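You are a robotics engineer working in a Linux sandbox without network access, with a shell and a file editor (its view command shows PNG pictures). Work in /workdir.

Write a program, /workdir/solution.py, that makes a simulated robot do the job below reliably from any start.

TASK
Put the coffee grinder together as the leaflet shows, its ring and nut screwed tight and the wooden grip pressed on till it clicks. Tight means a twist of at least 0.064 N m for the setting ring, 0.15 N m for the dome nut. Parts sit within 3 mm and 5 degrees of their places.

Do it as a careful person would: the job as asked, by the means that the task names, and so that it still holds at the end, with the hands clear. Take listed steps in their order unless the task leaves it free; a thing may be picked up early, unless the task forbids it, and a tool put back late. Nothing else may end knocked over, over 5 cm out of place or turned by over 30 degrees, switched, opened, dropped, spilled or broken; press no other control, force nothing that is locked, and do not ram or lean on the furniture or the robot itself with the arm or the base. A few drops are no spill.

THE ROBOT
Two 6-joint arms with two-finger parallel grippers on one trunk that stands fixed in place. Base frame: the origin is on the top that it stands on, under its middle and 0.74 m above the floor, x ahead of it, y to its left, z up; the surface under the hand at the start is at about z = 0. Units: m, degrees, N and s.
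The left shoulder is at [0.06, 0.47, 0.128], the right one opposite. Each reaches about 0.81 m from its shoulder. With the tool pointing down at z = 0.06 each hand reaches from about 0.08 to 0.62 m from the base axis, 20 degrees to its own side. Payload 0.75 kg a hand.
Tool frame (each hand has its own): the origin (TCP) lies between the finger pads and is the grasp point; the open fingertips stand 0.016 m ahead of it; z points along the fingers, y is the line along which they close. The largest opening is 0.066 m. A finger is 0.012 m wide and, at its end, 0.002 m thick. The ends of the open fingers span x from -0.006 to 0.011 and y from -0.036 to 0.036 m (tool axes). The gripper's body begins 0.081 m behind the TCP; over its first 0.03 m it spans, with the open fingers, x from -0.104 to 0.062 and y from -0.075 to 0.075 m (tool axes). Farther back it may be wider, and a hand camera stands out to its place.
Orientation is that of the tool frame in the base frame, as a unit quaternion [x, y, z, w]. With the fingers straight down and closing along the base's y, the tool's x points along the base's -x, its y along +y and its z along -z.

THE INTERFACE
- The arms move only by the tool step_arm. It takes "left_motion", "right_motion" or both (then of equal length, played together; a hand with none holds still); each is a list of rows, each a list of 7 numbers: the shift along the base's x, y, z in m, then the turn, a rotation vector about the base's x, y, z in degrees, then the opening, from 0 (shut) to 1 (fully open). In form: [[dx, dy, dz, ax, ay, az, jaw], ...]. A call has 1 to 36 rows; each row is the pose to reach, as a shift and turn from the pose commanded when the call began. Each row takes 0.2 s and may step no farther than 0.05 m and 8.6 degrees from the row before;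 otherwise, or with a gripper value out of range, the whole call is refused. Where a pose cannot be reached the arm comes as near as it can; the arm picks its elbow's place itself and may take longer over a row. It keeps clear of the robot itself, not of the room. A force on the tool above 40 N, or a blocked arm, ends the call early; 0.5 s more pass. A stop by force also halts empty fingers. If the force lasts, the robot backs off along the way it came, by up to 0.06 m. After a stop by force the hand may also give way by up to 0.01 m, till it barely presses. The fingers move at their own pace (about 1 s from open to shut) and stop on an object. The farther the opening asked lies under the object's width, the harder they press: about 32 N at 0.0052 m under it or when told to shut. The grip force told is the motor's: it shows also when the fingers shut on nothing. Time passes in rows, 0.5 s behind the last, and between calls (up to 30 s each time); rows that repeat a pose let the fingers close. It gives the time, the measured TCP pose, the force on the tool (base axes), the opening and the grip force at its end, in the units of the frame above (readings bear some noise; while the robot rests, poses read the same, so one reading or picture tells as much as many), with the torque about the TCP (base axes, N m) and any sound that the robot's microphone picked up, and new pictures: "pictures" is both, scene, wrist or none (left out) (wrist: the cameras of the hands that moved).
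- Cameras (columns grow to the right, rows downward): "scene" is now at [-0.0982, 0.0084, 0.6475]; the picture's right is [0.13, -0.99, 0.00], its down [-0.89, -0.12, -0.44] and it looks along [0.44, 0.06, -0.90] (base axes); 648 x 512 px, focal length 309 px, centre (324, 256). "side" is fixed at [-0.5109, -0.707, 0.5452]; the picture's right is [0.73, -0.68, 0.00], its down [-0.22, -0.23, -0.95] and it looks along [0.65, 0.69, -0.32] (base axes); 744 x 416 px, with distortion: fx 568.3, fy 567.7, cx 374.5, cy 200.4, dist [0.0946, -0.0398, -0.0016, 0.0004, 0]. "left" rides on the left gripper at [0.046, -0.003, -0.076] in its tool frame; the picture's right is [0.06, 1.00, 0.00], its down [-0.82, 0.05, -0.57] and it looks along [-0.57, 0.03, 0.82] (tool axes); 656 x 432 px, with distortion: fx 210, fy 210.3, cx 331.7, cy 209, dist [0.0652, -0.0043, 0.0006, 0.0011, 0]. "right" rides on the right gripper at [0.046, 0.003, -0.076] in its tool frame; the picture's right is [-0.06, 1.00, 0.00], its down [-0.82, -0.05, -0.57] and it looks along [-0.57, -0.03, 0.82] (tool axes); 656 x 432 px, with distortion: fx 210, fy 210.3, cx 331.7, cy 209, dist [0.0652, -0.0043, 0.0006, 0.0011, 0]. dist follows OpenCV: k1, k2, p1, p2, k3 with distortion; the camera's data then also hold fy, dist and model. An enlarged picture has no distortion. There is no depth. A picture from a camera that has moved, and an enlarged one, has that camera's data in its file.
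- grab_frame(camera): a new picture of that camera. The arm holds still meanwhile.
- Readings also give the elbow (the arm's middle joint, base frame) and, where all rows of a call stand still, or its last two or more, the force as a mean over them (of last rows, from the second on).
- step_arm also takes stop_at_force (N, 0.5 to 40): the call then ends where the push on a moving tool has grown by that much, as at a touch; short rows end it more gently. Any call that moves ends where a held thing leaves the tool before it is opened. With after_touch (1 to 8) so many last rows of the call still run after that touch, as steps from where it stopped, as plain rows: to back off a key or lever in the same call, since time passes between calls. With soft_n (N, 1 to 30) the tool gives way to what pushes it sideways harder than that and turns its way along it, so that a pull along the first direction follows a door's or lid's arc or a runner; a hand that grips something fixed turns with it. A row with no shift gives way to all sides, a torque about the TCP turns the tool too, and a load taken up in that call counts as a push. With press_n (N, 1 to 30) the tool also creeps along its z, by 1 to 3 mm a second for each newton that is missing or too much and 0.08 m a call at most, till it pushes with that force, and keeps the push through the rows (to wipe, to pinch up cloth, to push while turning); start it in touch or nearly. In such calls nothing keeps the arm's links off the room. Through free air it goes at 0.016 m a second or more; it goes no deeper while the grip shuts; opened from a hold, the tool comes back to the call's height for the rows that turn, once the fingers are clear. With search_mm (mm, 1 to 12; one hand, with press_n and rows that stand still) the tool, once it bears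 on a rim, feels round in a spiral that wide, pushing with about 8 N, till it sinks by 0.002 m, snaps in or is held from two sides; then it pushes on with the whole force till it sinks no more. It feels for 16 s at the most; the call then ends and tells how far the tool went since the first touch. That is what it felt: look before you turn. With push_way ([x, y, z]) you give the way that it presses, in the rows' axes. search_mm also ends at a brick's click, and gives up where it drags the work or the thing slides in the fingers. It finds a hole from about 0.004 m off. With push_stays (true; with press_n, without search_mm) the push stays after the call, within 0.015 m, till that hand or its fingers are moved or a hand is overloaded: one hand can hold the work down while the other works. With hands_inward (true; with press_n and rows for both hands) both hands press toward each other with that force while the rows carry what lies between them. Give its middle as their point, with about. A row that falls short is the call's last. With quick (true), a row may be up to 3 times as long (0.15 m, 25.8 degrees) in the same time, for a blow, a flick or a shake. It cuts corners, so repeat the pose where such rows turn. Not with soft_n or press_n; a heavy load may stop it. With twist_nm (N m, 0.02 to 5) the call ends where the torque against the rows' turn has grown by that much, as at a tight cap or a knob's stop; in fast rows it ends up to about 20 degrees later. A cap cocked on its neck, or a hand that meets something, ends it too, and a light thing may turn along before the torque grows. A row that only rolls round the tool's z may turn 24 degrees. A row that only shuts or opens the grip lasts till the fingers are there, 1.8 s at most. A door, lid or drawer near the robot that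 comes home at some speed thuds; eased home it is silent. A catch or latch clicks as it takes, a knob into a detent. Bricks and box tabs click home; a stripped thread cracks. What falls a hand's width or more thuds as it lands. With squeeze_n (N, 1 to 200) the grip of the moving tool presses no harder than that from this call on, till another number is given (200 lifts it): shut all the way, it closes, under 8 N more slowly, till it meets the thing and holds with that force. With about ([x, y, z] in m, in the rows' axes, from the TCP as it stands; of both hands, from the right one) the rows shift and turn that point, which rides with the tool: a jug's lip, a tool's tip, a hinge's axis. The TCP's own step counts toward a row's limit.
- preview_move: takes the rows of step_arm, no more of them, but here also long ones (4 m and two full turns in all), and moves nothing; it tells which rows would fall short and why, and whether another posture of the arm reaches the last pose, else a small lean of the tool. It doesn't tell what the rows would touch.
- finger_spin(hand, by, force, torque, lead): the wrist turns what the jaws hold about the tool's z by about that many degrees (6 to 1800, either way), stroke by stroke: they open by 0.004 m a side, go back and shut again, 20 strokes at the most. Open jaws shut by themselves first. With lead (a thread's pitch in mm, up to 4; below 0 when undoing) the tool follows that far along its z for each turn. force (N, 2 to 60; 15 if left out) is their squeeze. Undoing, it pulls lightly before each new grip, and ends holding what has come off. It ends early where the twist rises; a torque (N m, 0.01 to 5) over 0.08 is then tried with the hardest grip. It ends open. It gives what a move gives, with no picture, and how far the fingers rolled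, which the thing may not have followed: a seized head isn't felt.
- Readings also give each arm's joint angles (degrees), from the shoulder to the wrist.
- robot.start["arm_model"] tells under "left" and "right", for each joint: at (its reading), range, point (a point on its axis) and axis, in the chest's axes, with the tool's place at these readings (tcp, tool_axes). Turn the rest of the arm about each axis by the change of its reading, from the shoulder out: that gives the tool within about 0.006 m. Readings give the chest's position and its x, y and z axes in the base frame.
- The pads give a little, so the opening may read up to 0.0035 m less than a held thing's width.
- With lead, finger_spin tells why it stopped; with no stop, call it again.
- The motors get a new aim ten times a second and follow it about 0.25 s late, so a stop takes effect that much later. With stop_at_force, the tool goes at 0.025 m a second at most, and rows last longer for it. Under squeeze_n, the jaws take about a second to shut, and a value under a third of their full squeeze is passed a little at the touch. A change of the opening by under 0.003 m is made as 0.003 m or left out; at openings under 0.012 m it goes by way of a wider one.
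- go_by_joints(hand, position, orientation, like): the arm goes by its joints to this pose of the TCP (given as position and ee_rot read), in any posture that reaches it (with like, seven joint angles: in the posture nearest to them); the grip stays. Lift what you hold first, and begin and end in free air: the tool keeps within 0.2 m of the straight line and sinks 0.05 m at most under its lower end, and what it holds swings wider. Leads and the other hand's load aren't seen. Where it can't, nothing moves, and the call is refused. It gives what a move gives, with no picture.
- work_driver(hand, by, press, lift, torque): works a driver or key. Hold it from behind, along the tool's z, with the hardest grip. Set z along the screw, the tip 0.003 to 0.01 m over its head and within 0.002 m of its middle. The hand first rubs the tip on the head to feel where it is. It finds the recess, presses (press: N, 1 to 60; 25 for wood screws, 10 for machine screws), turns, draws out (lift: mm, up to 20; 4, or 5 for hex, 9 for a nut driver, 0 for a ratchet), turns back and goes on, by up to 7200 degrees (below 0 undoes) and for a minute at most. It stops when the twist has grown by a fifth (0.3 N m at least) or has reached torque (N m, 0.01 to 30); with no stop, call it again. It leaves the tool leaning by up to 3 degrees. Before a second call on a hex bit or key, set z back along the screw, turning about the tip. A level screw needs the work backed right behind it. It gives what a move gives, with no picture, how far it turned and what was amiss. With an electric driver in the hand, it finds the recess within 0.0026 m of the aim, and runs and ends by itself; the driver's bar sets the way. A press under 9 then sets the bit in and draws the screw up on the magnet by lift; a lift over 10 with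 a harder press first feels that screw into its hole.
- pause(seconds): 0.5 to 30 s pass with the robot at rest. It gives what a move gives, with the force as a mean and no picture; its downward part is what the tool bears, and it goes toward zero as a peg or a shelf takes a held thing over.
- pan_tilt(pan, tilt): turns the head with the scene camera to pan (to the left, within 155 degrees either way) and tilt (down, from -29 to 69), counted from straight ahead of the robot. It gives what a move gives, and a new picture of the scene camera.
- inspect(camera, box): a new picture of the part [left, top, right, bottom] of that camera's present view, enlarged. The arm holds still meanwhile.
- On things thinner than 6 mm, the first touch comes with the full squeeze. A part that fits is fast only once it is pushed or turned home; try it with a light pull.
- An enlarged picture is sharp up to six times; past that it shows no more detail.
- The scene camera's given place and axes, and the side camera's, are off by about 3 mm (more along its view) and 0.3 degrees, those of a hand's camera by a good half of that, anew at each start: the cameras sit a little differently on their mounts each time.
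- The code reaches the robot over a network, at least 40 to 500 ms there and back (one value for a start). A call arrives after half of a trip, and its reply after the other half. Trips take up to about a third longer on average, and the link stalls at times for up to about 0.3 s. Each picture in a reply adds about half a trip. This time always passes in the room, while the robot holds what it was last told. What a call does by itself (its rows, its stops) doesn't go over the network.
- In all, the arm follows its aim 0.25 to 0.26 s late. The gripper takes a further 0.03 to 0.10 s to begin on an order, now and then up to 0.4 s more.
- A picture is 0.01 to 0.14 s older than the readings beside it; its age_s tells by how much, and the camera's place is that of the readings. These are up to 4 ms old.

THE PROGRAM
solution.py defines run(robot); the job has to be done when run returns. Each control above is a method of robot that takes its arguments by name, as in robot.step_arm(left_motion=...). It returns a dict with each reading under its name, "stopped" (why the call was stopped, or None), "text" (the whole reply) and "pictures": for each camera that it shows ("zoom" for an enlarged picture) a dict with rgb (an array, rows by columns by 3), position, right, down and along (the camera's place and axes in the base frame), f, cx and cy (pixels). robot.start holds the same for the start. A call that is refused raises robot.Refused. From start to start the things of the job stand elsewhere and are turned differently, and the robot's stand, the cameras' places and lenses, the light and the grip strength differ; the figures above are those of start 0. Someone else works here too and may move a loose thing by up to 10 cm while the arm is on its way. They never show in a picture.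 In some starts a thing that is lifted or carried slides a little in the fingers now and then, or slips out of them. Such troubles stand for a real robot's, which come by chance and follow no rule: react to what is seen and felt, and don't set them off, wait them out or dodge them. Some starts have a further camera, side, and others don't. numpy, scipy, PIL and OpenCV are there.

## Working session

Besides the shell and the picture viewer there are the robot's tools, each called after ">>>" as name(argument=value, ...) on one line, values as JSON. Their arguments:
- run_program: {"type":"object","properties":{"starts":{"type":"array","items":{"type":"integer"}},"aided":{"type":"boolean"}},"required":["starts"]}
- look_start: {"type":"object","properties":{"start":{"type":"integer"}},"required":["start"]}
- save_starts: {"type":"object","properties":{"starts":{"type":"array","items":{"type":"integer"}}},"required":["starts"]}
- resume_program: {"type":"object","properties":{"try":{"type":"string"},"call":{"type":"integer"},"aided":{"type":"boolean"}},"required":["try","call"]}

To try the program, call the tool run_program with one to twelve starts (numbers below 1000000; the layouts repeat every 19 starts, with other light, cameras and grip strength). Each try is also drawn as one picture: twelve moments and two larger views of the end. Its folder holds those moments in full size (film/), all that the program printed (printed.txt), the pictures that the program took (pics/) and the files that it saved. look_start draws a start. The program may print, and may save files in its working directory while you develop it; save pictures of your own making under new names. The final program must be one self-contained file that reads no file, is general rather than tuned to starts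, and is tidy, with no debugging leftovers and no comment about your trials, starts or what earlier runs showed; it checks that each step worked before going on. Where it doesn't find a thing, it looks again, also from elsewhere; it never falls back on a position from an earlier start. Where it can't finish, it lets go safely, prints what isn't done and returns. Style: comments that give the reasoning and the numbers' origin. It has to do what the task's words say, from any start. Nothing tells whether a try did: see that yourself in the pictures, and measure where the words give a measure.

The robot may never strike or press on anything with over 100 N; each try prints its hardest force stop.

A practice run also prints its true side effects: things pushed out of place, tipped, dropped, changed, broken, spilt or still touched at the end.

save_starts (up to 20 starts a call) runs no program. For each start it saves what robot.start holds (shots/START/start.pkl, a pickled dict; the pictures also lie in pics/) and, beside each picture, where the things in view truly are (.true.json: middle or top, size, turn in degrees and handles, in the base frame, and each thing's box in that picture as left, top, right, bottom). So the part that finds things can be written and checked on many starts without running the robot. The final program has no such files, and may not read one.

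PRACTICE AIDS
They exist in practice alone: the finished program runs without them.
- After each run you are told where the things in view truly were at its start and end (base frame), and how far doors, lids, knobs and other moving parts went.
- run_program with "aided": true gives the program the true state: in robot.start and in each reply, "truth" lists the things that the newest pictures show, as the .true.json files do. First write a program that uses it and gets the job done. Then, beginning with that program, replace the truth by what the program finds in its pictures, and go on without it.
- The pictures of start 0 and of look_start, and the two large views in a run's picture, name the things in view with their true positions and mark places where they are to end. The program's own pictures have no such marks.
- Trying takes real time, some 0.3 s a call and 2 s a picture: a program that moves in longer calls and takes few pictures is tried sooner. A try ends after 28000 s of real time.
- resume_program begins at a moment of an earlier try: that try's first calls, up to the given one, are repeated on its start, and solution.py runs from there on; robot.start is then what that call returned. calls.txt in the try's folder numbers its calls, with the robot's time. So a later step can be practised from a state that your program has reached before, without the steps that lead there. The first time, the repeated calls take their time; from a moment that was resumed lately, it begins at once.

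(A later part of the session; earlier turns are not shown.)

```bash
cd /workdir/dev; cat src/50_arm.py
```

```text
# ---------------------------------------------------------------------------------------------
# The arms
# ---------------------------------------------------------------------------------------------

# Link lengths (m) and joint ranges from the arm model. The ranges are cut by a few degrees,
# since the aims lead the joints. The robot refuses to swing a shoulder inward beyond 77 degrees.
UPPER_ARM, FOREARM, HAND = np.array([0.06, 0, 0.3]), 0.3, 0.1997
LOWEST, HIGHEST = rad([-100, -45, 20, -170, 8, -162]), rad([76.3, 66, 172, 170, 120, 162])
WIDEST = 0.066
GRIP_POINT = np.array([0.0025, 0, 0.0145])  # in the tool frame, just behind the middle of the fingertips
CAMERA_PLACE = {'left': (0.0465, -0.0028, -0.0761), 'right': (0.0464, 0.0028, -0.0761)}


class Trouble(Exception):
    """A step didn't go as planned."""


def hand_at(point, facing, lean=0.0):
    """The tool's pose with the fingertips at a point, pointing down but leaning the way it faces.
    The hand's camera is at its back and looks that way."""
    axes = rz(facing) @ ry(np.pi - lean)
    return pose(point - axes @ GRIP_POINT, axes)


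@functools.cache
def hand_balls(opening):
    """The hand as balls (x, y, z, radius) in the tool frame."""
    balls = []
    for z in (16, 10, 2, -8, -20, -34, -48, -62, -76):
        corners = finger_section(z, opening)
        for x, y, _ in np.r_[corners, (corners[::2] + corners[1::2]) / 2]:
            balls += [(x, y, z, 0.04 * (16 - z)), (x, -y, z, 0.04 * (16 - z))]
    balls += [(x, y, -96, 20) for x in (-20, 20) for y in range(-63, 64, 21)]  # the rail
    balls += [(x, y, -100, 24) for x in (-85, -60, -35) for y in (-10, 10)] + [(-75, 0, -135, 30)]  # the bracket
    balls += [(46, 0, -84, 23)] + [(0, 0, z, 42) for z in (-130, -165, -200)]  # the camera and the wrist
    return np.array(balls) * MM


class Arm:
    """One arm. Its joints are read with errors of several degrees, which the belief learns; poses here are true ones."""

    def __init__(self, cell, name):
        self.cell, self.name, self.side = cell, name, -1 if name == 'left' else 1
        self.shoulder = np.array([0.06, -0.47 * self.side, 0.128])
        self.command, self.command_known = self.reading(), False
        self.opening, self.load = WIDEST, None
        self.trim, self.trim_doubt = np.zeros((6, 2)), np.tile(np.diag(rad([0.15, 0.1]) ** 2), (6, 1, 1))
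        camera = Picture(cell.robot.start['pictures'][name]).pose
        self.mount = pose(CAMERA_PLACE[name], (inv(self.reading()) @ camera)[:3, :3])
        self.picture_offsets = [gap(camera @ inv(self.mount), self.reading())]
        cell.belief.put(name + ' joints', np.zeros(6), np.diag(rad([0.5, 0.5, 0.5, 2.5, 3, 2.5]) ** 2))
        cell.belief.put(name + ' base', np.eye(4), spread([9, 9, 4], 0.05))
        cell.belief.put(name + ' camera', self.mount, spread(1.7, 0.2))

    def __repr__(self):
        return self.name + ' hand'

    # Kinematics

    def links(self, q):
        """The elbow's place and the tool's pose."""
        heading = rz(self.side * q[0])
        elbow = self.shoulder + heading @ ry(q[1]) @ UPPER_ARM
        forearm = heading @ ry(q[1] + q[2])
        axes = forearm @ rz(self.side * q[3]) @ ry(q[4]) @ rz(self.side * q[5])
        return elbow, pose(elbow + FOREARM * forearm[:, 2] + HAND * axes[:, 2], axes)

    def solve(self, frame):
        """The joint angles for a pose, with the elbow up. Out of reach the arm is stretched."""
        wrist = frame[:3, 3] - HAND * frame[:3, 2] - self.shoulder
        upper, crook = norm(UPPER_ARM), np.arctan2(UPPER_ARM[0], UPPER_ARM[2])
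        bend = np.arccos(np.clip((wrist @ wrist - upper ** 2 - FOREARM ** 2) / (2 * upper * FOREARM), -1, 1))
        rise = np.arctan2(norm(wrist[:2]), wrist[2]) - np.arctan2(FOREARM * np.sin(bend), upper + FOREARM * np.cos(bend))
        rest = (rz(bearing(wrist)) @ ry(rise + bend)).T @ frame[:3, :3]
        return np.array([self.side * bearing(wrist), rise - crook, bend + crook, self.side * bearing(rest[:2, 2]),
                         np.arccos(np.clip(rest[2, 2], -1, 1)), self.side * np.arctan2(rest[2, 1], -rest[2, 0])])

    def reading(self):
        now = self.cell.readings
        return pose(now[self.name + '_position'], Rotation.from_quat(now[self.name + '_ee_rot']).as_matrix())

    def joints(self):
        return self.solve(self.reading())

    def width(self):
        return self.cell.readings[self.name + '_grip_width']

    def tool(self, q=None, values=None):
        values = self.cell.belief.values if values is None else values
        q = self.joints() if q is None else q
        return values[self.name + ' base'] @ self.links(q + values[self.name + ' joints'])[1]

    def joints_for(self, frame):
        values = self.cell.belief.values
        return self.solve(inv(values[self.name + ' base']) @ frame) - values[self.name + ' joints']

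    def reaches(self, frame):
        q = self.joints_for(frame)
        return bool(np.all((q > LOWEST) & (q < HIGHEST)))

    def balls(self, q, opening, load=None):
        """The forearm, the hand and what it holds (a part and its pose in the hand) as balls in the room."""
        balls = hand_balls(round(opening, 3))
        if load:
            balls = np.r_[balls, np.column_stack([apply(load[1], load[0].hull), np.zeros(len(load[0].hull))])]
        tool, elbow = self.tool(q), self.links(q)[0]
        forearm = np.linspace(apply(tool, (0, 0, -HAND)), elbow, 7)[1:]
        return np.r_[np.column_stack([apply(tool, balls[:, :3]), balls[:, 3]]), np.column_stack([forearm, np.full(6, 0.032)])]

    def carried(self):
        return (self.load, self.cell.belief.values[self.load]) if self.load else None

    # Motion

    def lag(self, q, ways):
        """How far each joint comes to rest from its aim after moving up (1), down (-1) or not at all.
        Sag and friction grow with the weight on the shoulder and the elbow; the trim is learned on the way."""
        out = 0.06 * np.cos(q[1]) + 0.3 * np.sin(q[1]) + 0.3 * np.sin(q[1] + q[2])
        fore = 0.3 * np.sin(q[1] + q[2])
        sag = rad([0, 0.33 + 1.95 * out, 1.3 * fore, 0, 0, 0])
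        friction = rad([0.18, 0.17 + 1.95 * out, 0.12 + 1.1 * fore, 0.17, 0.28, 0.25])
        return sag + self.trim[:, 0] - ways * (friction + self.trim[:, 1])

    def send(self, frames, **options):
        """Commands the poses in turn. Tells whether the arm went through them all."""
        dense = [self.command]
        for frame in frames:
            start, step = dense[-1], gap(dense[-1], frame)
            count = int(max(norm(step[:3]) / 0.048, norm(step[3:]) / rad(8.4))) + 1
            dense += [nudged(start, step * (k + 1) / count) for k in range(count)]
        for first in range(1, len(dense), 21):  # less than half a turn in one call
            chunk = dense[first:first + 21]
            steps = [gap(self.command, frame) for frame in chunk]
            rows = [[*step[:3].tolist(), *deg(step[3:]).tolist(), float(self.opening / WIDEST)] for step in steps]
            reply = self.cell.call('step_arm', **{self.name + '_motion': rows}, **options)
            self.command = chunk[-1]
            if reply['stopped'] or 'out of reach' in reply['text']:
                self.command, self.command_known = self.reading(), False
                return False
            if 'press_n' in options:
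                self.command, self.command_known = self.reading(), False
        return True

    def follow(self, path, free=True, **options):
        """Takes the joints along a path, each aim leading its joint by the lag. At the end the aims
        go to where the joints carry no friction, or they would creep on."""
        start = at = self.joints()
        ways, aims = np.zeros(6), []
        for q in path:
            moves = np.abs(q - at) > rad(0.05)
            ways, at = np.where(moves, np.sign(q - at), ways), np.where(moves, q, at)
            aims.append(at - self.lag(at, ways))
        aims += [aims[-1]] * 2 + [at - self.lag(at, 0)]
        done = self.send([self.links(q)[1] for q in aims], **options)
        self.trim_doubt += np.diag(rad([0.02, 0.015]) ** 2) * (1 + 30 * np.abs(at - start)[1:3].sum())
        if done and free:
            # A Kalman step for each joint that was to move; every move also ends 0.12 degrees off at random.
            slope = np.column_stack([np.abs(ways), -ways])
            shared = np.einsum('jab,jb->ja', self.trim_doubt, slope)
            gain = shared / (np.sum(shared * slope, axis=1, keepdims=True) + rad(0.12) ** 2)
            self.trim += gain * np.clip(self.joints() - at, -rad(0.8), rad(0.8))[:, None]
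            self.trim_doubt -= gain[:, :, None] * shared[:, None]
        return done

    def line(self, frame, speed=0.1, **options):
        """Goes straight to a pose."""
        start = self.tool()
        step = gap(start, frame)
        count = int(max(norm(step[:3]) / (0.2 * speed), norm(step[3:]) / rad(6))) + 1
        path = [self.joints_for(nudged(start, step * (k + 1) / count)) for k in range(count)]
        if np.any(np.abs(np.diff([self.joints()] + path, axis=0)) > rad(40)) or np.any((path < LOWEST - rad(5)) | (path > HIGHEST + rad([0.7, 3, 3, 3, 3, 3]))):
            raise Trouble(f'the {self} cannot go straight there')
        return self.follow(path, **options)

    def miss(self, frame, point=GRIP_POINT):
        """How far a point of the tool is from where it would be at the given pose."""
        return apply(self.tool(), point) - apply(frame, point)

    def settle(self, frame, within, point=GRIP_POINT, height=1.5 * MM, tries=6):
        """Every move ends about half a millimetre off at random, so it is repeated till it is good."""
        for _ in range(tries):
            miss = self.miss(frame, point)
            if norm(miss[:2]) < within and abs(miss[2]) < height and norm(gap(self.tool(), frame)[3:]) < rad(0.8):
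                return True
            if not self.line(frame):
                raise Trouble(f'the {self} met something')
        return False

    def grip(self, opening, **options):
        self.opening = float(np.clip(opening, 0, WIDEST))
        self.send([self.command] * 2, **options)
        self.trim_doubt[1:3, 0, 0] += rad(0.15) ** 2  # the load may change

    def resume(self):
        """After a stop the commanded pose isn't known well; a move by joints sets it anew."""
        if not self.command_known:
            q = self.joints()
            frame = self.links(q - self.lag(q, 0))[1]
            like = deg(np.insert(q, 2, 0)).tolist()
            try:
                self.cell.call('go_by_joints', hand=self.name, position=frame[:3, 3].tolist(),
                               orientation=Rotation.from_matrix(frame[:3, :3]).as_quat().tolist(), like=like)
                self.command, self.command_known = frame, True
            except self.cell.robot.Refused:
                pass

    # Finding a way

    def room(self, path, opening=None, load=None, without=()):
        """The least distance to anything at each of the joint angles."""
        opening = self.width() if opening is None else opening
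        return self.cell.distance(np.array([self.balls(q, opening, load or self.carried()) for q in path]), self, without)

    def raised(self, q, height):
        """The joint angles with the tool lifted to a height, drawn in as far as that takes."""
        frame = self.tool(q)
        frame[2, 3] = max(frame[2, 3], height)
        inward = np.r_[unit((self.shoulder - frame[:3, 3])[:2]), 0]
        for back in np.arange(0, 0.3, 0.03):
            if self.reaches(shifted(frame, inward * back)):
                return self.joints_for(shifted(frame, inward * back))
        return q

    def between(self, corners):
        """Joint angles along the corners, in steps that fit a row."""
        path = []
        for a, b in zip(corners, corners[1:]):
            marks = [self.links(q)[1] for q in np.linspace(a, b, 7)]
            steps = np.array([gap(*pair) for pair in zip(marks, marks[1:])])
            count = int(6 * max(norm(steps[:, :3], axis=1).max() / 0.042, norm(steps[:, 3:], axis=1).max() / rad(8))) + 1
            path += list(np.linspace(a, b, count + 1)[1:]) if np.abs(a - b).max() > 1e-6 else []
        return path or [corners[-1]]

    def way_to(self, goal):
        """The lowest way over everything. Near its ends it may be as tight as they are."""
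        start = self.joints()
        ends = self.room([start, goal])
        places = [self.tool(q)[:3, 3] for q in (start, goal)]
        best = (-np.inf, None)
        for height, inward in itertools.product((0, 0.1, 0.14, 0.18, 0.22, 0.26, 0.3, 0.34, 0.38), (False, True)):
            corners = [start, self.raised(start, height), self.raised(goal, height), goal]
            if inward:
                corners.insert(2, np.r_[corners[2][0], corners[1][1:]] if corners[1][1] < corners[2][1] else np.r_[corners[1][0], corners[2][1:]])
            path = self.between(corners)
            checks = np.array([q for pair in zip([start] + path, path) for q in np.linspace(*pair, 3)[1:]])
            passed = np.array([self.tool(q)[:3, 3] for q in checks])
            needed = np.min([end - 3 * MM + 0.08 * norm(passed - place, axis=1) for end, place in zip(ends, places)], axis=0)
            spare = np.min(self.room(checks) - np.minimum(needed, 0.025))
            if spare >= 0:
                return path
            best = max(best, (spare, path), key=lambda item: item[0])
        if best[0] < -0.012:
            raise Trouble(f'the {self} finds no free way')
        return best[1]

    def travel(self, frame, opening=None):
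        """Goes to a pose through free air."""
        if not self.reaches(frame):
            raise Trouble(f'the {self} does not reach there')
        self.resume()
        path = self.way_to(self.joints_for(frame))
        if opening is not None:
            self.opening = min(opening, WIDEST)
        before = path[-2] if len(path) > 1 else self.joints()
        if not self.follow(path[:-1] + [before + (path[-1] - before) * share for share in (0.6, 0.9, 1)]):
            raise Trouble(f'the {self} was stopped on its way')

    def park(self):
        """Swings the hand out to its own side, where it hides nothing from the head."""
        heading = -self.side * rad(50)
        frame = hand_at(self.shoulder + rz(heading) @ (0.27, 0, 0.15), heading)
        if norm(self.miss(frame)) > 0.05:
            self.travel(frame)
```

```bash
cd /workdir/dev; cat src/60_cell.py src/70_hands.py; cat hooks.py build.py
```

```text
# ---------------------------------------------------------------------------------------------
# The table, and looking at it
# ---------------------------------------------------------------------------------------------

# The robot's own bulk: the head's mast, which leans back, and the foot of each arm.
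ROBOT_BLOCKS = np.array([post(54, 0, 35), post(40, 35, 80), post(26, 80, 200, x=-15), post(28, 200, 330, x=-35), post(28, 330, 500, x=-58)]
                        + [b for y in (470, -470) for b in (post(100, 0, 20, 60, y), post(68, 20, 165, 60, y), block(-140, 0, y - 55, y + 55, 0, 75))])


def block_distance(points, blocks):
    """From points to the nearest of the blocks; negative inside."""
    beyond = np.abs(points[..., None, :] - blocks[:, :3]) - blocks[:, 3:6]
    flat = beyond[..., :2] + blocks[:, 6:]
    flat = norm(np.maximum(flat, 0), axis=-1) + np.minimum(flat.max(axis=-1), 0) - blocks[:, 6]
    return (np.hypot(np.maximum(flat, 0), np.maximum(beyond[..., 2], 0)) + np.minimum(np.maximum(flat, beyond[..., 2]), 0)).min(axis=-1)


class Cell:
    """The robot with what it knows of its table."""

    def __init__(self, robot):
        self.robot, self.readings, self.belief = robot, robot.start, Belief()
        self.belief.put('scene camera', np.eye(4), spread([2, 2, 4], 0.3))
        self.lenses = {name: {key: value for key, value in data.items() if key != 'rgb'} | {'size': np.array(data['rgb'].shape[1::-1])}
                       for name, data in robot.start['pictures'].items()}
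        self.head = Picture(robot.start['pictures']['scene']).pose
        self.left, self.right = self.arms = Arm(self, 'left'), Arm(self, 'right')
        self.carriers = {}  # for each part that has been found: the arm or part that its pose is counted from, or None
        self.clutter = np.zeros((0, 7))
        self.fresh = True

    def call(self, name, **arguments):
        reply = getattr(self.robot, name)(**arguments)
        self.fresh = 'left_position' in reply
        if self.fresh:
            self.readings = reply
        return reply

    # Where things are

    def frame_of(self, thing, values=None, joints=None):
        """The pose of a part, of an arm's tool or, for None, of the room."""
        values = self.belief.values if values is None else values
        if thing is None:
            return np.eye(4)
        if thing in self.arms:
            return thing.tool((joints or {}).get(thing), values)
        return self.frame_of(self.carriers[thing], values, joints) @ values[thing]

    def note(self, part, frame, doubt):
        self.carriers[part] = None
        self.belief.put(part, frame, doubt)

    def hand_over(self, part, carrier, doubt):
        """From now on the part rides with the carrier. The doubt, in the room's axes, is what the change adds."""
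        joints = {arm: arm.joints() for arm in self.arms}
        self.belief.derive(part, lambda values: inv(self.frame_of(carrier, values, joints)) @ self.frame_of(part, values, joints))
        self.carriers[part] = carrier
        both = np.kron(np.eye(2), self.frame_of(carrier)[:3, :3])
        self.belief.loosen(part, both.T @ doubt @ both)
        for arm in self.arms:
            arm.load = next((held for held, by in self.carriers.items() if by is arm), None)

    def presume(self, part, frame, shift, turn):
        """Takes in that the part is near a pose on its carrier, within so many mm and degrees."""
        self.belief.learn(lambda values: values[part], frame, np.linalg.inv(spread(shift, turn)))

    def distance(self, balls, arm, without=()):
        """For each set of balls the least distance to the table, the things on it and the robot."""
        points, radii = balls[..., :3], balls[..., 3]
        least = np.minimum(points[..., 2], block_distance(points, np.r_[ROBOT_BLOCKS, self.clutter]))
        low, high = points.min(axis=(0, 1)) - 0.08, points.max(axis=(0, 1)) + 0.08
        for part, carrier in self.carriers.items():
            frame = self.frame_of(part)
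            middle = apply(frame, part.shape.middle)
            if carrier is not arm and part not in without and norm(middle - np.clip(middle, low, high)) < part.shape.reach:
                least = np.minimum(least, block_distance(apply(inv(frame), points), part.blocks))
        for other in self.arms:
            if other is not arm and other not in without:
                theirs = other.balls(other.joints(), other.width())
                theirs = theirs[np.all((theirs[:, :3] > low) & (theirs[:, :3] < high), axis=1)][::-1][:120]
                if len(theirs):
                    least = np.minimum(least, (norm(points[..., None, :] - theirs[:, :3], axis=-1) - theirs[:, 3]).min(axis=-1))
        return (least - radii).min(axis=-1)

    # Looking

    def eye(self, arm, picture=None):
        """A camera's true pose as a function of the belief's values: the head's, or that on an arm."""
        if arm is None:
            given = picture.pose if picture else self.head
            return lambda values: given @ values['scene camera']
        q = self.joints_at(arm, picture)[arm]
        return lambda values: arm.tool(q, values) @ values[arm.name + ' camera']

    def joints_at(self, arm, picture):
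        """Both arms' joints when a picture was taken. A hand's camera tells its arm's pose more finely than the readings do."""
        joints = {each: each.joints() for each in self.arms}
        if arm and picture:
            joints[arm] = arm.solve(nudged(picture.pose @ inv(arm.mount), np.median(arm.picture_offsets, axis=0)))
        return joints

    def picture(self, arm, points=None, margin=0.0):
        """A picture, enlarged to the given points of the room if there are any. None if they are out of view."""
        name = arm.name if arm else 'scene'
        fresh = self.fresh
        if points is None:
            data = self.call('grab_frame', camera=name)['pictures'][name]
        else:
            lens, seen = self.lenses[name], apply(inv(self.eye(arm)(self.belief.values)), points)
            if seen[:, 2].min() < 0.01:
                return None
            flat = seen[:, :2] / seen[:, 2:]
            flat = flat * (1 + lens.get('dist', [0])[0] * np.sum(flat ** 2, axis=1, keepdims=True))
            pixels = flat * lens['f'] + (lens['cx'], lens['cy'])
            spare = margin * lens['f'] / seen[:, 2].mean() + 2
            low, high = np.maximum(pixels.min(axis=0) - spare, 0), np.minimum(pixels.max(axis=0) + spare, lens['size'])
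            if np.any(high - low < 6):
                return None
            half = lens['size'] / 2 * max(1 / 6, np.max((high - low) / lens['size']))
            middle = np.clip((low + high) / 2, half, lens['size'] - half)
            data = self.call('inspect', camera=name, box=np.round(np.r_[middle - half, middle + half]).astype(int).tolist())['pictures']['zoom']
        picture = Picture(data)
        if arm and fresh:
            arm.picture_offsets.append(gap(picture.pose @ inv(arm.mount), arm.reading()))
        return picture

    def in_front(self, part, eye, joints):
        """What may hide the part, with its pose in the camera's frame."""
        back, others = inv(eye), []
        things = [(other.shape, self.frame_of(other, None, joints)) for other in self.carriers if other not in (part, LEAFLET)]
        things += [(fingers(round(arm.width(), 4)), arm.tool(joints[arm])) for arm in self.arms]
        middle = apply(back @ self.frame_of(part, None, joints), part.shape.middle)
        for shape, frame in things:
            theirs = apply(back @ frame, shape.middle)
            along = np.clip(theirs @ unit(middle), 0, norm(middle) + part.shape.reach)
            if norm(theirs - along * unit(middle)) < shape.reach + part.shape.reach * along / norm(middle):
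                others.append((shape, back @ frame))
        return others

    def fit(self, arm, picture, part, least=0.45, learn=True):
        """Fits a part in a picture, as far from its expected pose as the doubt allows. Gives the share of
        its outline that was found, and learns from the fit if that is at least as given."""
        eye, joints = self.eye(arm, picture), self.joints_at(arm, picture)

        def view(values):
            return inv(eye(values)) @ self.frame_of(part, values, joints)

        expected, doubt = self.belief.expect(view)
        slop = spread(0.03, 0.03) if self.carriers[part] is arm else spread(0.2, 0.1)
        doubt = doubt + slop
        others = self.in_front(part, eye(self.belief.values), joints)
        ray, axis = unit(expected[:3, 3]), expected[:3, 2]
        depth = np.sqrt(ray @ doubt[:3, :3] @ ray)
        aside = np.sqrt(max(np.trace(doubt[:3, :3]) - depth ** 2, 0) / 2)
        turn = np.sqrt(axis @ doubt[3:, 3:] @ axis)
        tilt = np.sqrt(max(np.trace(doubt[3:, 3:]) - turn ** 2, 0) / 2)
        slack = np.clip(3 * (aside + max(tilt, turn * bool(part.repeats)) * part.shape.reach), 0.7 * MM, 1.2 * MM + 0.05 * part.shape.reach)
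        starts = [expected]
        if aside > 0.4 * MM:
            depths = steps_within(2.5 * depth, 0.05 * norm(expected[:3, 3]))
            turns = steps_within(min(2.5 * turn, np.pi / part.repeats), min(rad(12), 3 * MM / norm(part.shape.size[:2] / 2))) if part.repeats else [0]
            guesses = [shifted(expected @ pose(axes=rz(angle)), ray * further) for further in depths for angle in turns]
            starts += [frame for _, frame in search(picture, part.shape, guesses, 3.5 * aside + MM, others)]
        fits = []
        for start in starts:
            frame, score, told = refine([picture], part.shape, start, expected, doubt, others, slack)
            step = gap(expected, frame)
            surprise = step @ np.linalg.solve(doubt, step)
            fits.append((score - max(surprise - 12, 0) / 100, frame, told, np.linalg.solve(doubt, step), surprise))
        score, frame, told, pull, surprise = max(fits, key=lambda item: item[0])
        self.last_fit = (arm, picture, part, frame, expected, others, score, surprise, aside)
        if learn and score >= least:
            self.belief.learn(view, frame, told, pull, slop)
        return score

    def look(self, arm, part, *more, least=0.45):
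        """Takes an enlarged picture of a part and fits it there. Tells whether it was seen."""
        frame, doubt = self.belief.expect(lambda values: inv(self.eye(arm)(values)) @ self.frame_of(part, values))
        points = np.concatenate([apply(self.frame_of(each), each.hull) for each in (part, *more)])
        picture = self.picture(arm, points, 3 * np.sqrt(np.linalg.eigvalsh(doubt[:3, :3])[-1]) + 3 * MM)
        if picture is None:
            return False
        seen = self.fit(arm, picture, part, least) >= least
        for each in more:
            self.fit(arm, picture, each)
        return seen

    def learn_mount(self, arm):
        """The fingers show where a hand's camera sits."""
        shape = fingers(arm.width(), 45)
        picture = self.picture(arm, apply(arm.tool(), shape.corners[shape.corners[:, 2] > 0]), 0.012)

        def view(values):
            return inv(values[arm.name + ' camera'])

        expected, doubt = self.belief.expect(view)
        starts = [expected] + [frame for _, frame in search(picture, shape, [expected], 6 * MM)]
        frame, score, told = max((refine([picture], shape, start, expected, doubt, slack=3 * MM) for start in starts), key=lambda fit: fit[1])
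        self.last_fit = (arm, picture, Part('fingers', [slab(0, 1, 0, 1, 0, 1)], []), frame, expected, (), score, 0, 0)
        self.last_fit[2].shape = shape
        if score > 0.5:
            self.belief.learn(view, frame, told, np.linalg.solve(doubt, gap(expected, frame)), spread(0.2, 0.05))


def steps_within(limit, step):
    count = int(limit / step + 0.5)
    return np.arange(-count, count + 1) * step
# ---------------------------------------------------------------------------------------------
# Taking and leaving
# ---------------------------------------------------------------------------------------------

SPARE = 0.016  # the fingers open this much wider than the part


def backed(frame, distance):
    return shifted(frame, -distance * frame[:3, 2])


def strain(arm, frame):
    """How awkward a pose is: near the end of the reach or of a joint's range."""
    q = arm.joints_for(frame)
    return np.sum(np.maximum(1 - np.minimum(q - LOWEST, HIGHEST - q) / rad([10, 10, 25, 10, 12, 40]), 0) ** 2) + 0.1 * abs(q[5])


def grasps(cell, arm, part, frame=None, leans=(0,), hold=None, opening=None):
    """The ways to take a part that leave room for the hand, as (cost, the tool's pose on the part), best first."""
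    frame = cell.frame_of(part) if frame is None else frame
    hold = part.hold if hold is None else hold
    opening = min(part.width + SPARE, WIDEST) if opening is None else opening
    found = []
    for facing, lean in itertools.product(np.arange(0, 360, 15) if part.facings is None else part.facings, leans):
        grasp = hand_at(hold, rad(facing), rad(lean))
        # It is tried a little higher, so that what the part stands on doesn't count as being in the way.
        poses = [shifted(frame @ grasp, UP * up) for up in (0.004, 0.015, 0.03, 0.05)]
        if all(arm.reaches(each) for each in poses):
            room = arm.room([arm.joints_for(each) for each in poses], opening, without=(part, *cell.arms)).min()
            if room > 2 * MM:
                found.append((strain(arm, poses[0]) + abs(lean) / 30 + max(5 - room / MM, 0) / 2, grasp))
    return sorted(found, key=lambda item: item[0])


def take(cell, arm, part, grasp, opening=None, lift=0.03, **options):
    """Takes a part and sees how it lies in the hand."""
    opening = min(part.width + SPARE, WIDEST) if opening is None else opening

    def aim(up):
        return shifted(cell.frame_of(part) @ grasp, UP * up)

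    above = max(apply(inv(grasp), part.hull)[:, 2].min() * -1 + GRIP_POINT[2], 0.01)
    arm.travel(aim(above + 0.04), opening)
    if not cell.look(arm, part):
        raise Trouble(f'the {part} is not where it was')
    arm.line(aim(above + 0.008))
    arm.settle(aim(above + 0.008), 2 * MM, height=4 * MM)
    arm.line(aim(2 * MM), speed=0.05)
    arm.settle(aim(0), 1.5 * MM, height=1.2 * MM)
    arm.grip(0, **options)
    if abs(arm.width() - part.width) > 5 * MM:
        raise Trouble(f'the fingers missed the {part}')
    cell.hand_over(part, arm, spread([1, 1, 0.7], [2, 2, 4]))
    arm.line(shifted(arm.tool(), UP * lift), speed=0.05)
    cell.look(arm, part)


def leave(cell, arm, carrier=None, rise=0.04, by=SPARE):
    part = arm.load
    cell.hand_over(part, carrier, spread([0.7, 0.7, 1], 1.5))
    arm.grip(arm.width() + by)
    arm.line(shifted(arm.tool(), UP * rise), speed=0.05)
# ---- development hooks ----
import pickle, time, os, base64, zlib, traceback
np.set_printoptions(precision=2, suppress=True, linewidth=200)
DEV = dict(n=0, log=[], truth={}, calls=0, cell=None, t0=time.time())
def log(*a):
    c = DEV['cell']
    DEV['log'].append(f"[{DEV['calls']}|{c.readings['t'] if c else 0:.0f}] " + ' '.join(str(x) for x in a))
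    with open('log.txt', 'a') as f: f.write(DEV['log'][-1] + '\n')
_call = Cell.call
def call(self, name, **k):
    DEV['cell'] = self
    r = _call(self, name, **k); DEV['calls'] += 1
    for t in r.get('truth') or []: DEV['truth'][t['name']] = dict(t, at=DEV['calls'])
    extra = [l for l in r['text'].split('\n') if not l.startswith(('t:', 'left_', 'right_', 'chest', 'head pan', 'left joints allow', 'right joints allow', 'truth')) and 'times; it has' not in l and l.strip()]
    if name in ('grab_frame', 'pan_tilt'): extra = []
    if extra or r.get('stopped'): log('  >>', name, r.get('stopped'), ' | '.join(extra)[:400])
    return r
Cell.call = call
def overlay(self, tag=''):
    arm, pic, part, frame, expected, others, score, surprise, aside = self.last_fit
    im = pic.rgb.copy()
    for fr, col in ((expected, (255, 255, 0)), (frame, (255, 0, 255))):
        o = Outline(pic, part.shape, fr, others, step=5 if col[1] else 3, most=3000)
        if len(o.points):
            for u, v in np.round(o.project(fr)[1]).astype(int): im[v, u] = col
    DEV['n'] += 1; name = f"f{DEV['calls']:04d}_{DEV['n'] % 10}_{arm.name[0] if arm else 's'}_{part.name.split()[-1]}.jpg"
    cv2.imwrite(name, im[..., ::-1], [1, 92])
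    with open('fits.pkl', 'ab') as f: pickle.dump(dict(name=name, part=part.name, jpg=cv2.imencode('.jpg', pic.rgb, [1, 96])[1].tobytes(), f=pic.f, centre=pic.centre, frame=frame, score=score, held=bool(arm) and self.carriers.get(part) is arm, width=arm.width() if arm else 0,
        others=[(next((p.name for p in PARTS + [BOARD] if p.shape is sh), 'fingers'), fr) for sh, fr in others]), f)
    g = gap(expected, frame)
    log(f"  fit {arm.name if arm else 'scene'} {part.name} {score:.2f} chi {surprise:.0f} sd {aside * 1000:.1f} d {(g[:3] * 1000).round(1)} {deg(g[3:]).round(1)} {name}")
_fit = Cell.fit
def fit(self, *a, **k):
    s = _fit(self, *a, **k); overlay(self); return s
Cell.fit = fit
_lm = Cell.learn_mount
def learn_mount(self, arm): _lm(self, arm); overlay(self)
Cell.learn_mount = learn_mount
def true_frame(part):
    t = DEV['truth'][part.name]; T = pose(t['centre'], rz(rad(t['yaw'])))
    T[:3, 3] -= T[:3, :3] @ (part.shape.middle * [1, 1, 0]); T[2, 3] = t['foot_top_z'][0]
    return T
def tell(cell, *parts):
    for p in parts:
        f = cell.frame_of(p); t = DEV['truth'].get(p.name)
        s = f"{p.name}: believed {(f[:3, 3] * 1000).round(1)} yaw {deg(yaw_of(f)):.1f} lean {deg(lean_of(f)):.1f}"
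        if t: s += f" | true({t['at']}) {(true_frame(p)[:3, 3] * 1000).round(1)} yaw {t['yaw']} tilt {t['tilt']} top {t['foot_top_z'][1]}"
        log(s)
def snap(cell, name, arm=None, part=None, margin=0.01):
    pic = cell.picture(arm) if part is None else cell.picture(arm, apply(cell.frame_of(part), part.hull), margin)
    if pic is not None: cv2.imwrite(f"s{DEV['calls']:04d}_{name}.jpg", pic.rgb[..., ::-1], [1, 92])
THINGS = lambda: {p.name: p for p in PARTS + [BOARD, LEAFLET]}
class Pk(pickle.Pickler):
    def persistent_id(self, o):
        if isinstance(o, Part) and o.name in THINGS(): return o.name
        if o is DEV['cell'].robot: return 'robot'
        if isinstance(o, type) and o.__name__ in globals() and globals()[o.__name__] is o and o.__module__ == Cell.__module__: return 'class ' + o.__name__
def checkpoint(cell, name, extra=None):
    keep = cell.readings; cell.readings = {k: v for k, v in keep.items() if k not in ('pictures', 'arm_model')}; cell.last_fit = None
    with open(f'ck_{name}.pkl', 'wb') as f: Pk(f).dump((cell, DEV['calls'], DEV['truth'], extra))
    cell.readings = keep; log('checkpoint', name)
def restore(robot, blob):
    import io
    class Un(pickle.Unpickler):
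        def persistent_load(self, i): return robot if i == 'robot' else globals()[i[6:]] if i.startswith('class ') else THINGS()[i]
    cell, DEV['calls'], DEV['truth'], extra = Un(io.BytesIO(zlib.decompress(base64.b64decode(blob)))).load()
    DEV['cell'] = cell
    return cell, extra
def aided_start(robot):
    cell = Cell(robot); DEV['cell'] = cell
    for t in robot.start['truth']: DEV['truth'][t['name']] = dict(t, at=0)
    for arm in cell.arms:
        cell.learn_mount(arm); arm.park()
    cell.head = Picture(cell.call('pan_tilt', pan=14, tilt=58)['pictures']['scene']).pose
    for p in PARTS + [BOARD, LEAFLET]:
        if p.name in DEV['truth']: cell.note(p, true_frame(p), spread([0.5, 0.5, 0.3], [0.1, 0.1, 0.5]))
    return cell
def calib(cell):
    for a in cell.arms:
        v = cell.belief.values; sd = np.sqrt(np.diag(cell.belief.expect(lambda x: a.tool(None, x))[1]))
        log(a.name, 'dq', deg(v[a.name + ' joints']), 'base', v[a.name + ' base'][:3, 3] * 1000, 'cam', gap(a.mount, v[a.name + ' camera'])[:3] * 1000, 'sd', sd[:3] * 1000, deg(sd[3:]), 'trim', deg(a.trim).ravel())
_follow = Arm.follow
def follow(self, path, *a, **k):
    r = _follow(self, path, *a, **k); g = gap(self.links(path[-1])[1], self.reading())
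    log(f"  move {self.name[0]} n={len(path)} at {(apply(self.tool(), GRIP_POINT) * 1000).round(1)} miss {(g[:3] * 1000).round(1)} {deg(g[3:]).round(1)} F {self.cell.readings[self.name + '_contact_force']} w {self.width() * 1000:.1f}")
    return r
Arm.follow = follow
def guarded(main):
    def run(robot):
        try: main(robot)
        except Exception: log(traceback.format_exc()[-900:]); print(DEV['log'][-1])
        print('calls', DEV['calls'], 'real', round(time.time() - DEV['t0']))
    return run
import sys,glob,base64,zlib
# build.py [experiment.py] [checkpoint.pkl]   |  build.py final
src='\n\n'.join(open(f).read().strip('\n')+'\n' for f in sorted(glob.glob('/workdir/dev/src/*.py')))
if sys.argv[1]!='final':
    src+='\n\n'+open('/workdir/dev/hooks.py').read()
    if len(sys.argv)>2: src+='\nBLOB = %r\n'%base64.b64encode(zlib.compress(open(sys.argv[2],'rb').read()))
    else: src+='\nBLOB = None\n'
    src+='\n'+open(sys.argv[1]).read()
compile(src,'solution.py','exec'); open('/workdir/solution.py','w').write(src); print(src.count('\n'),'lines')
```

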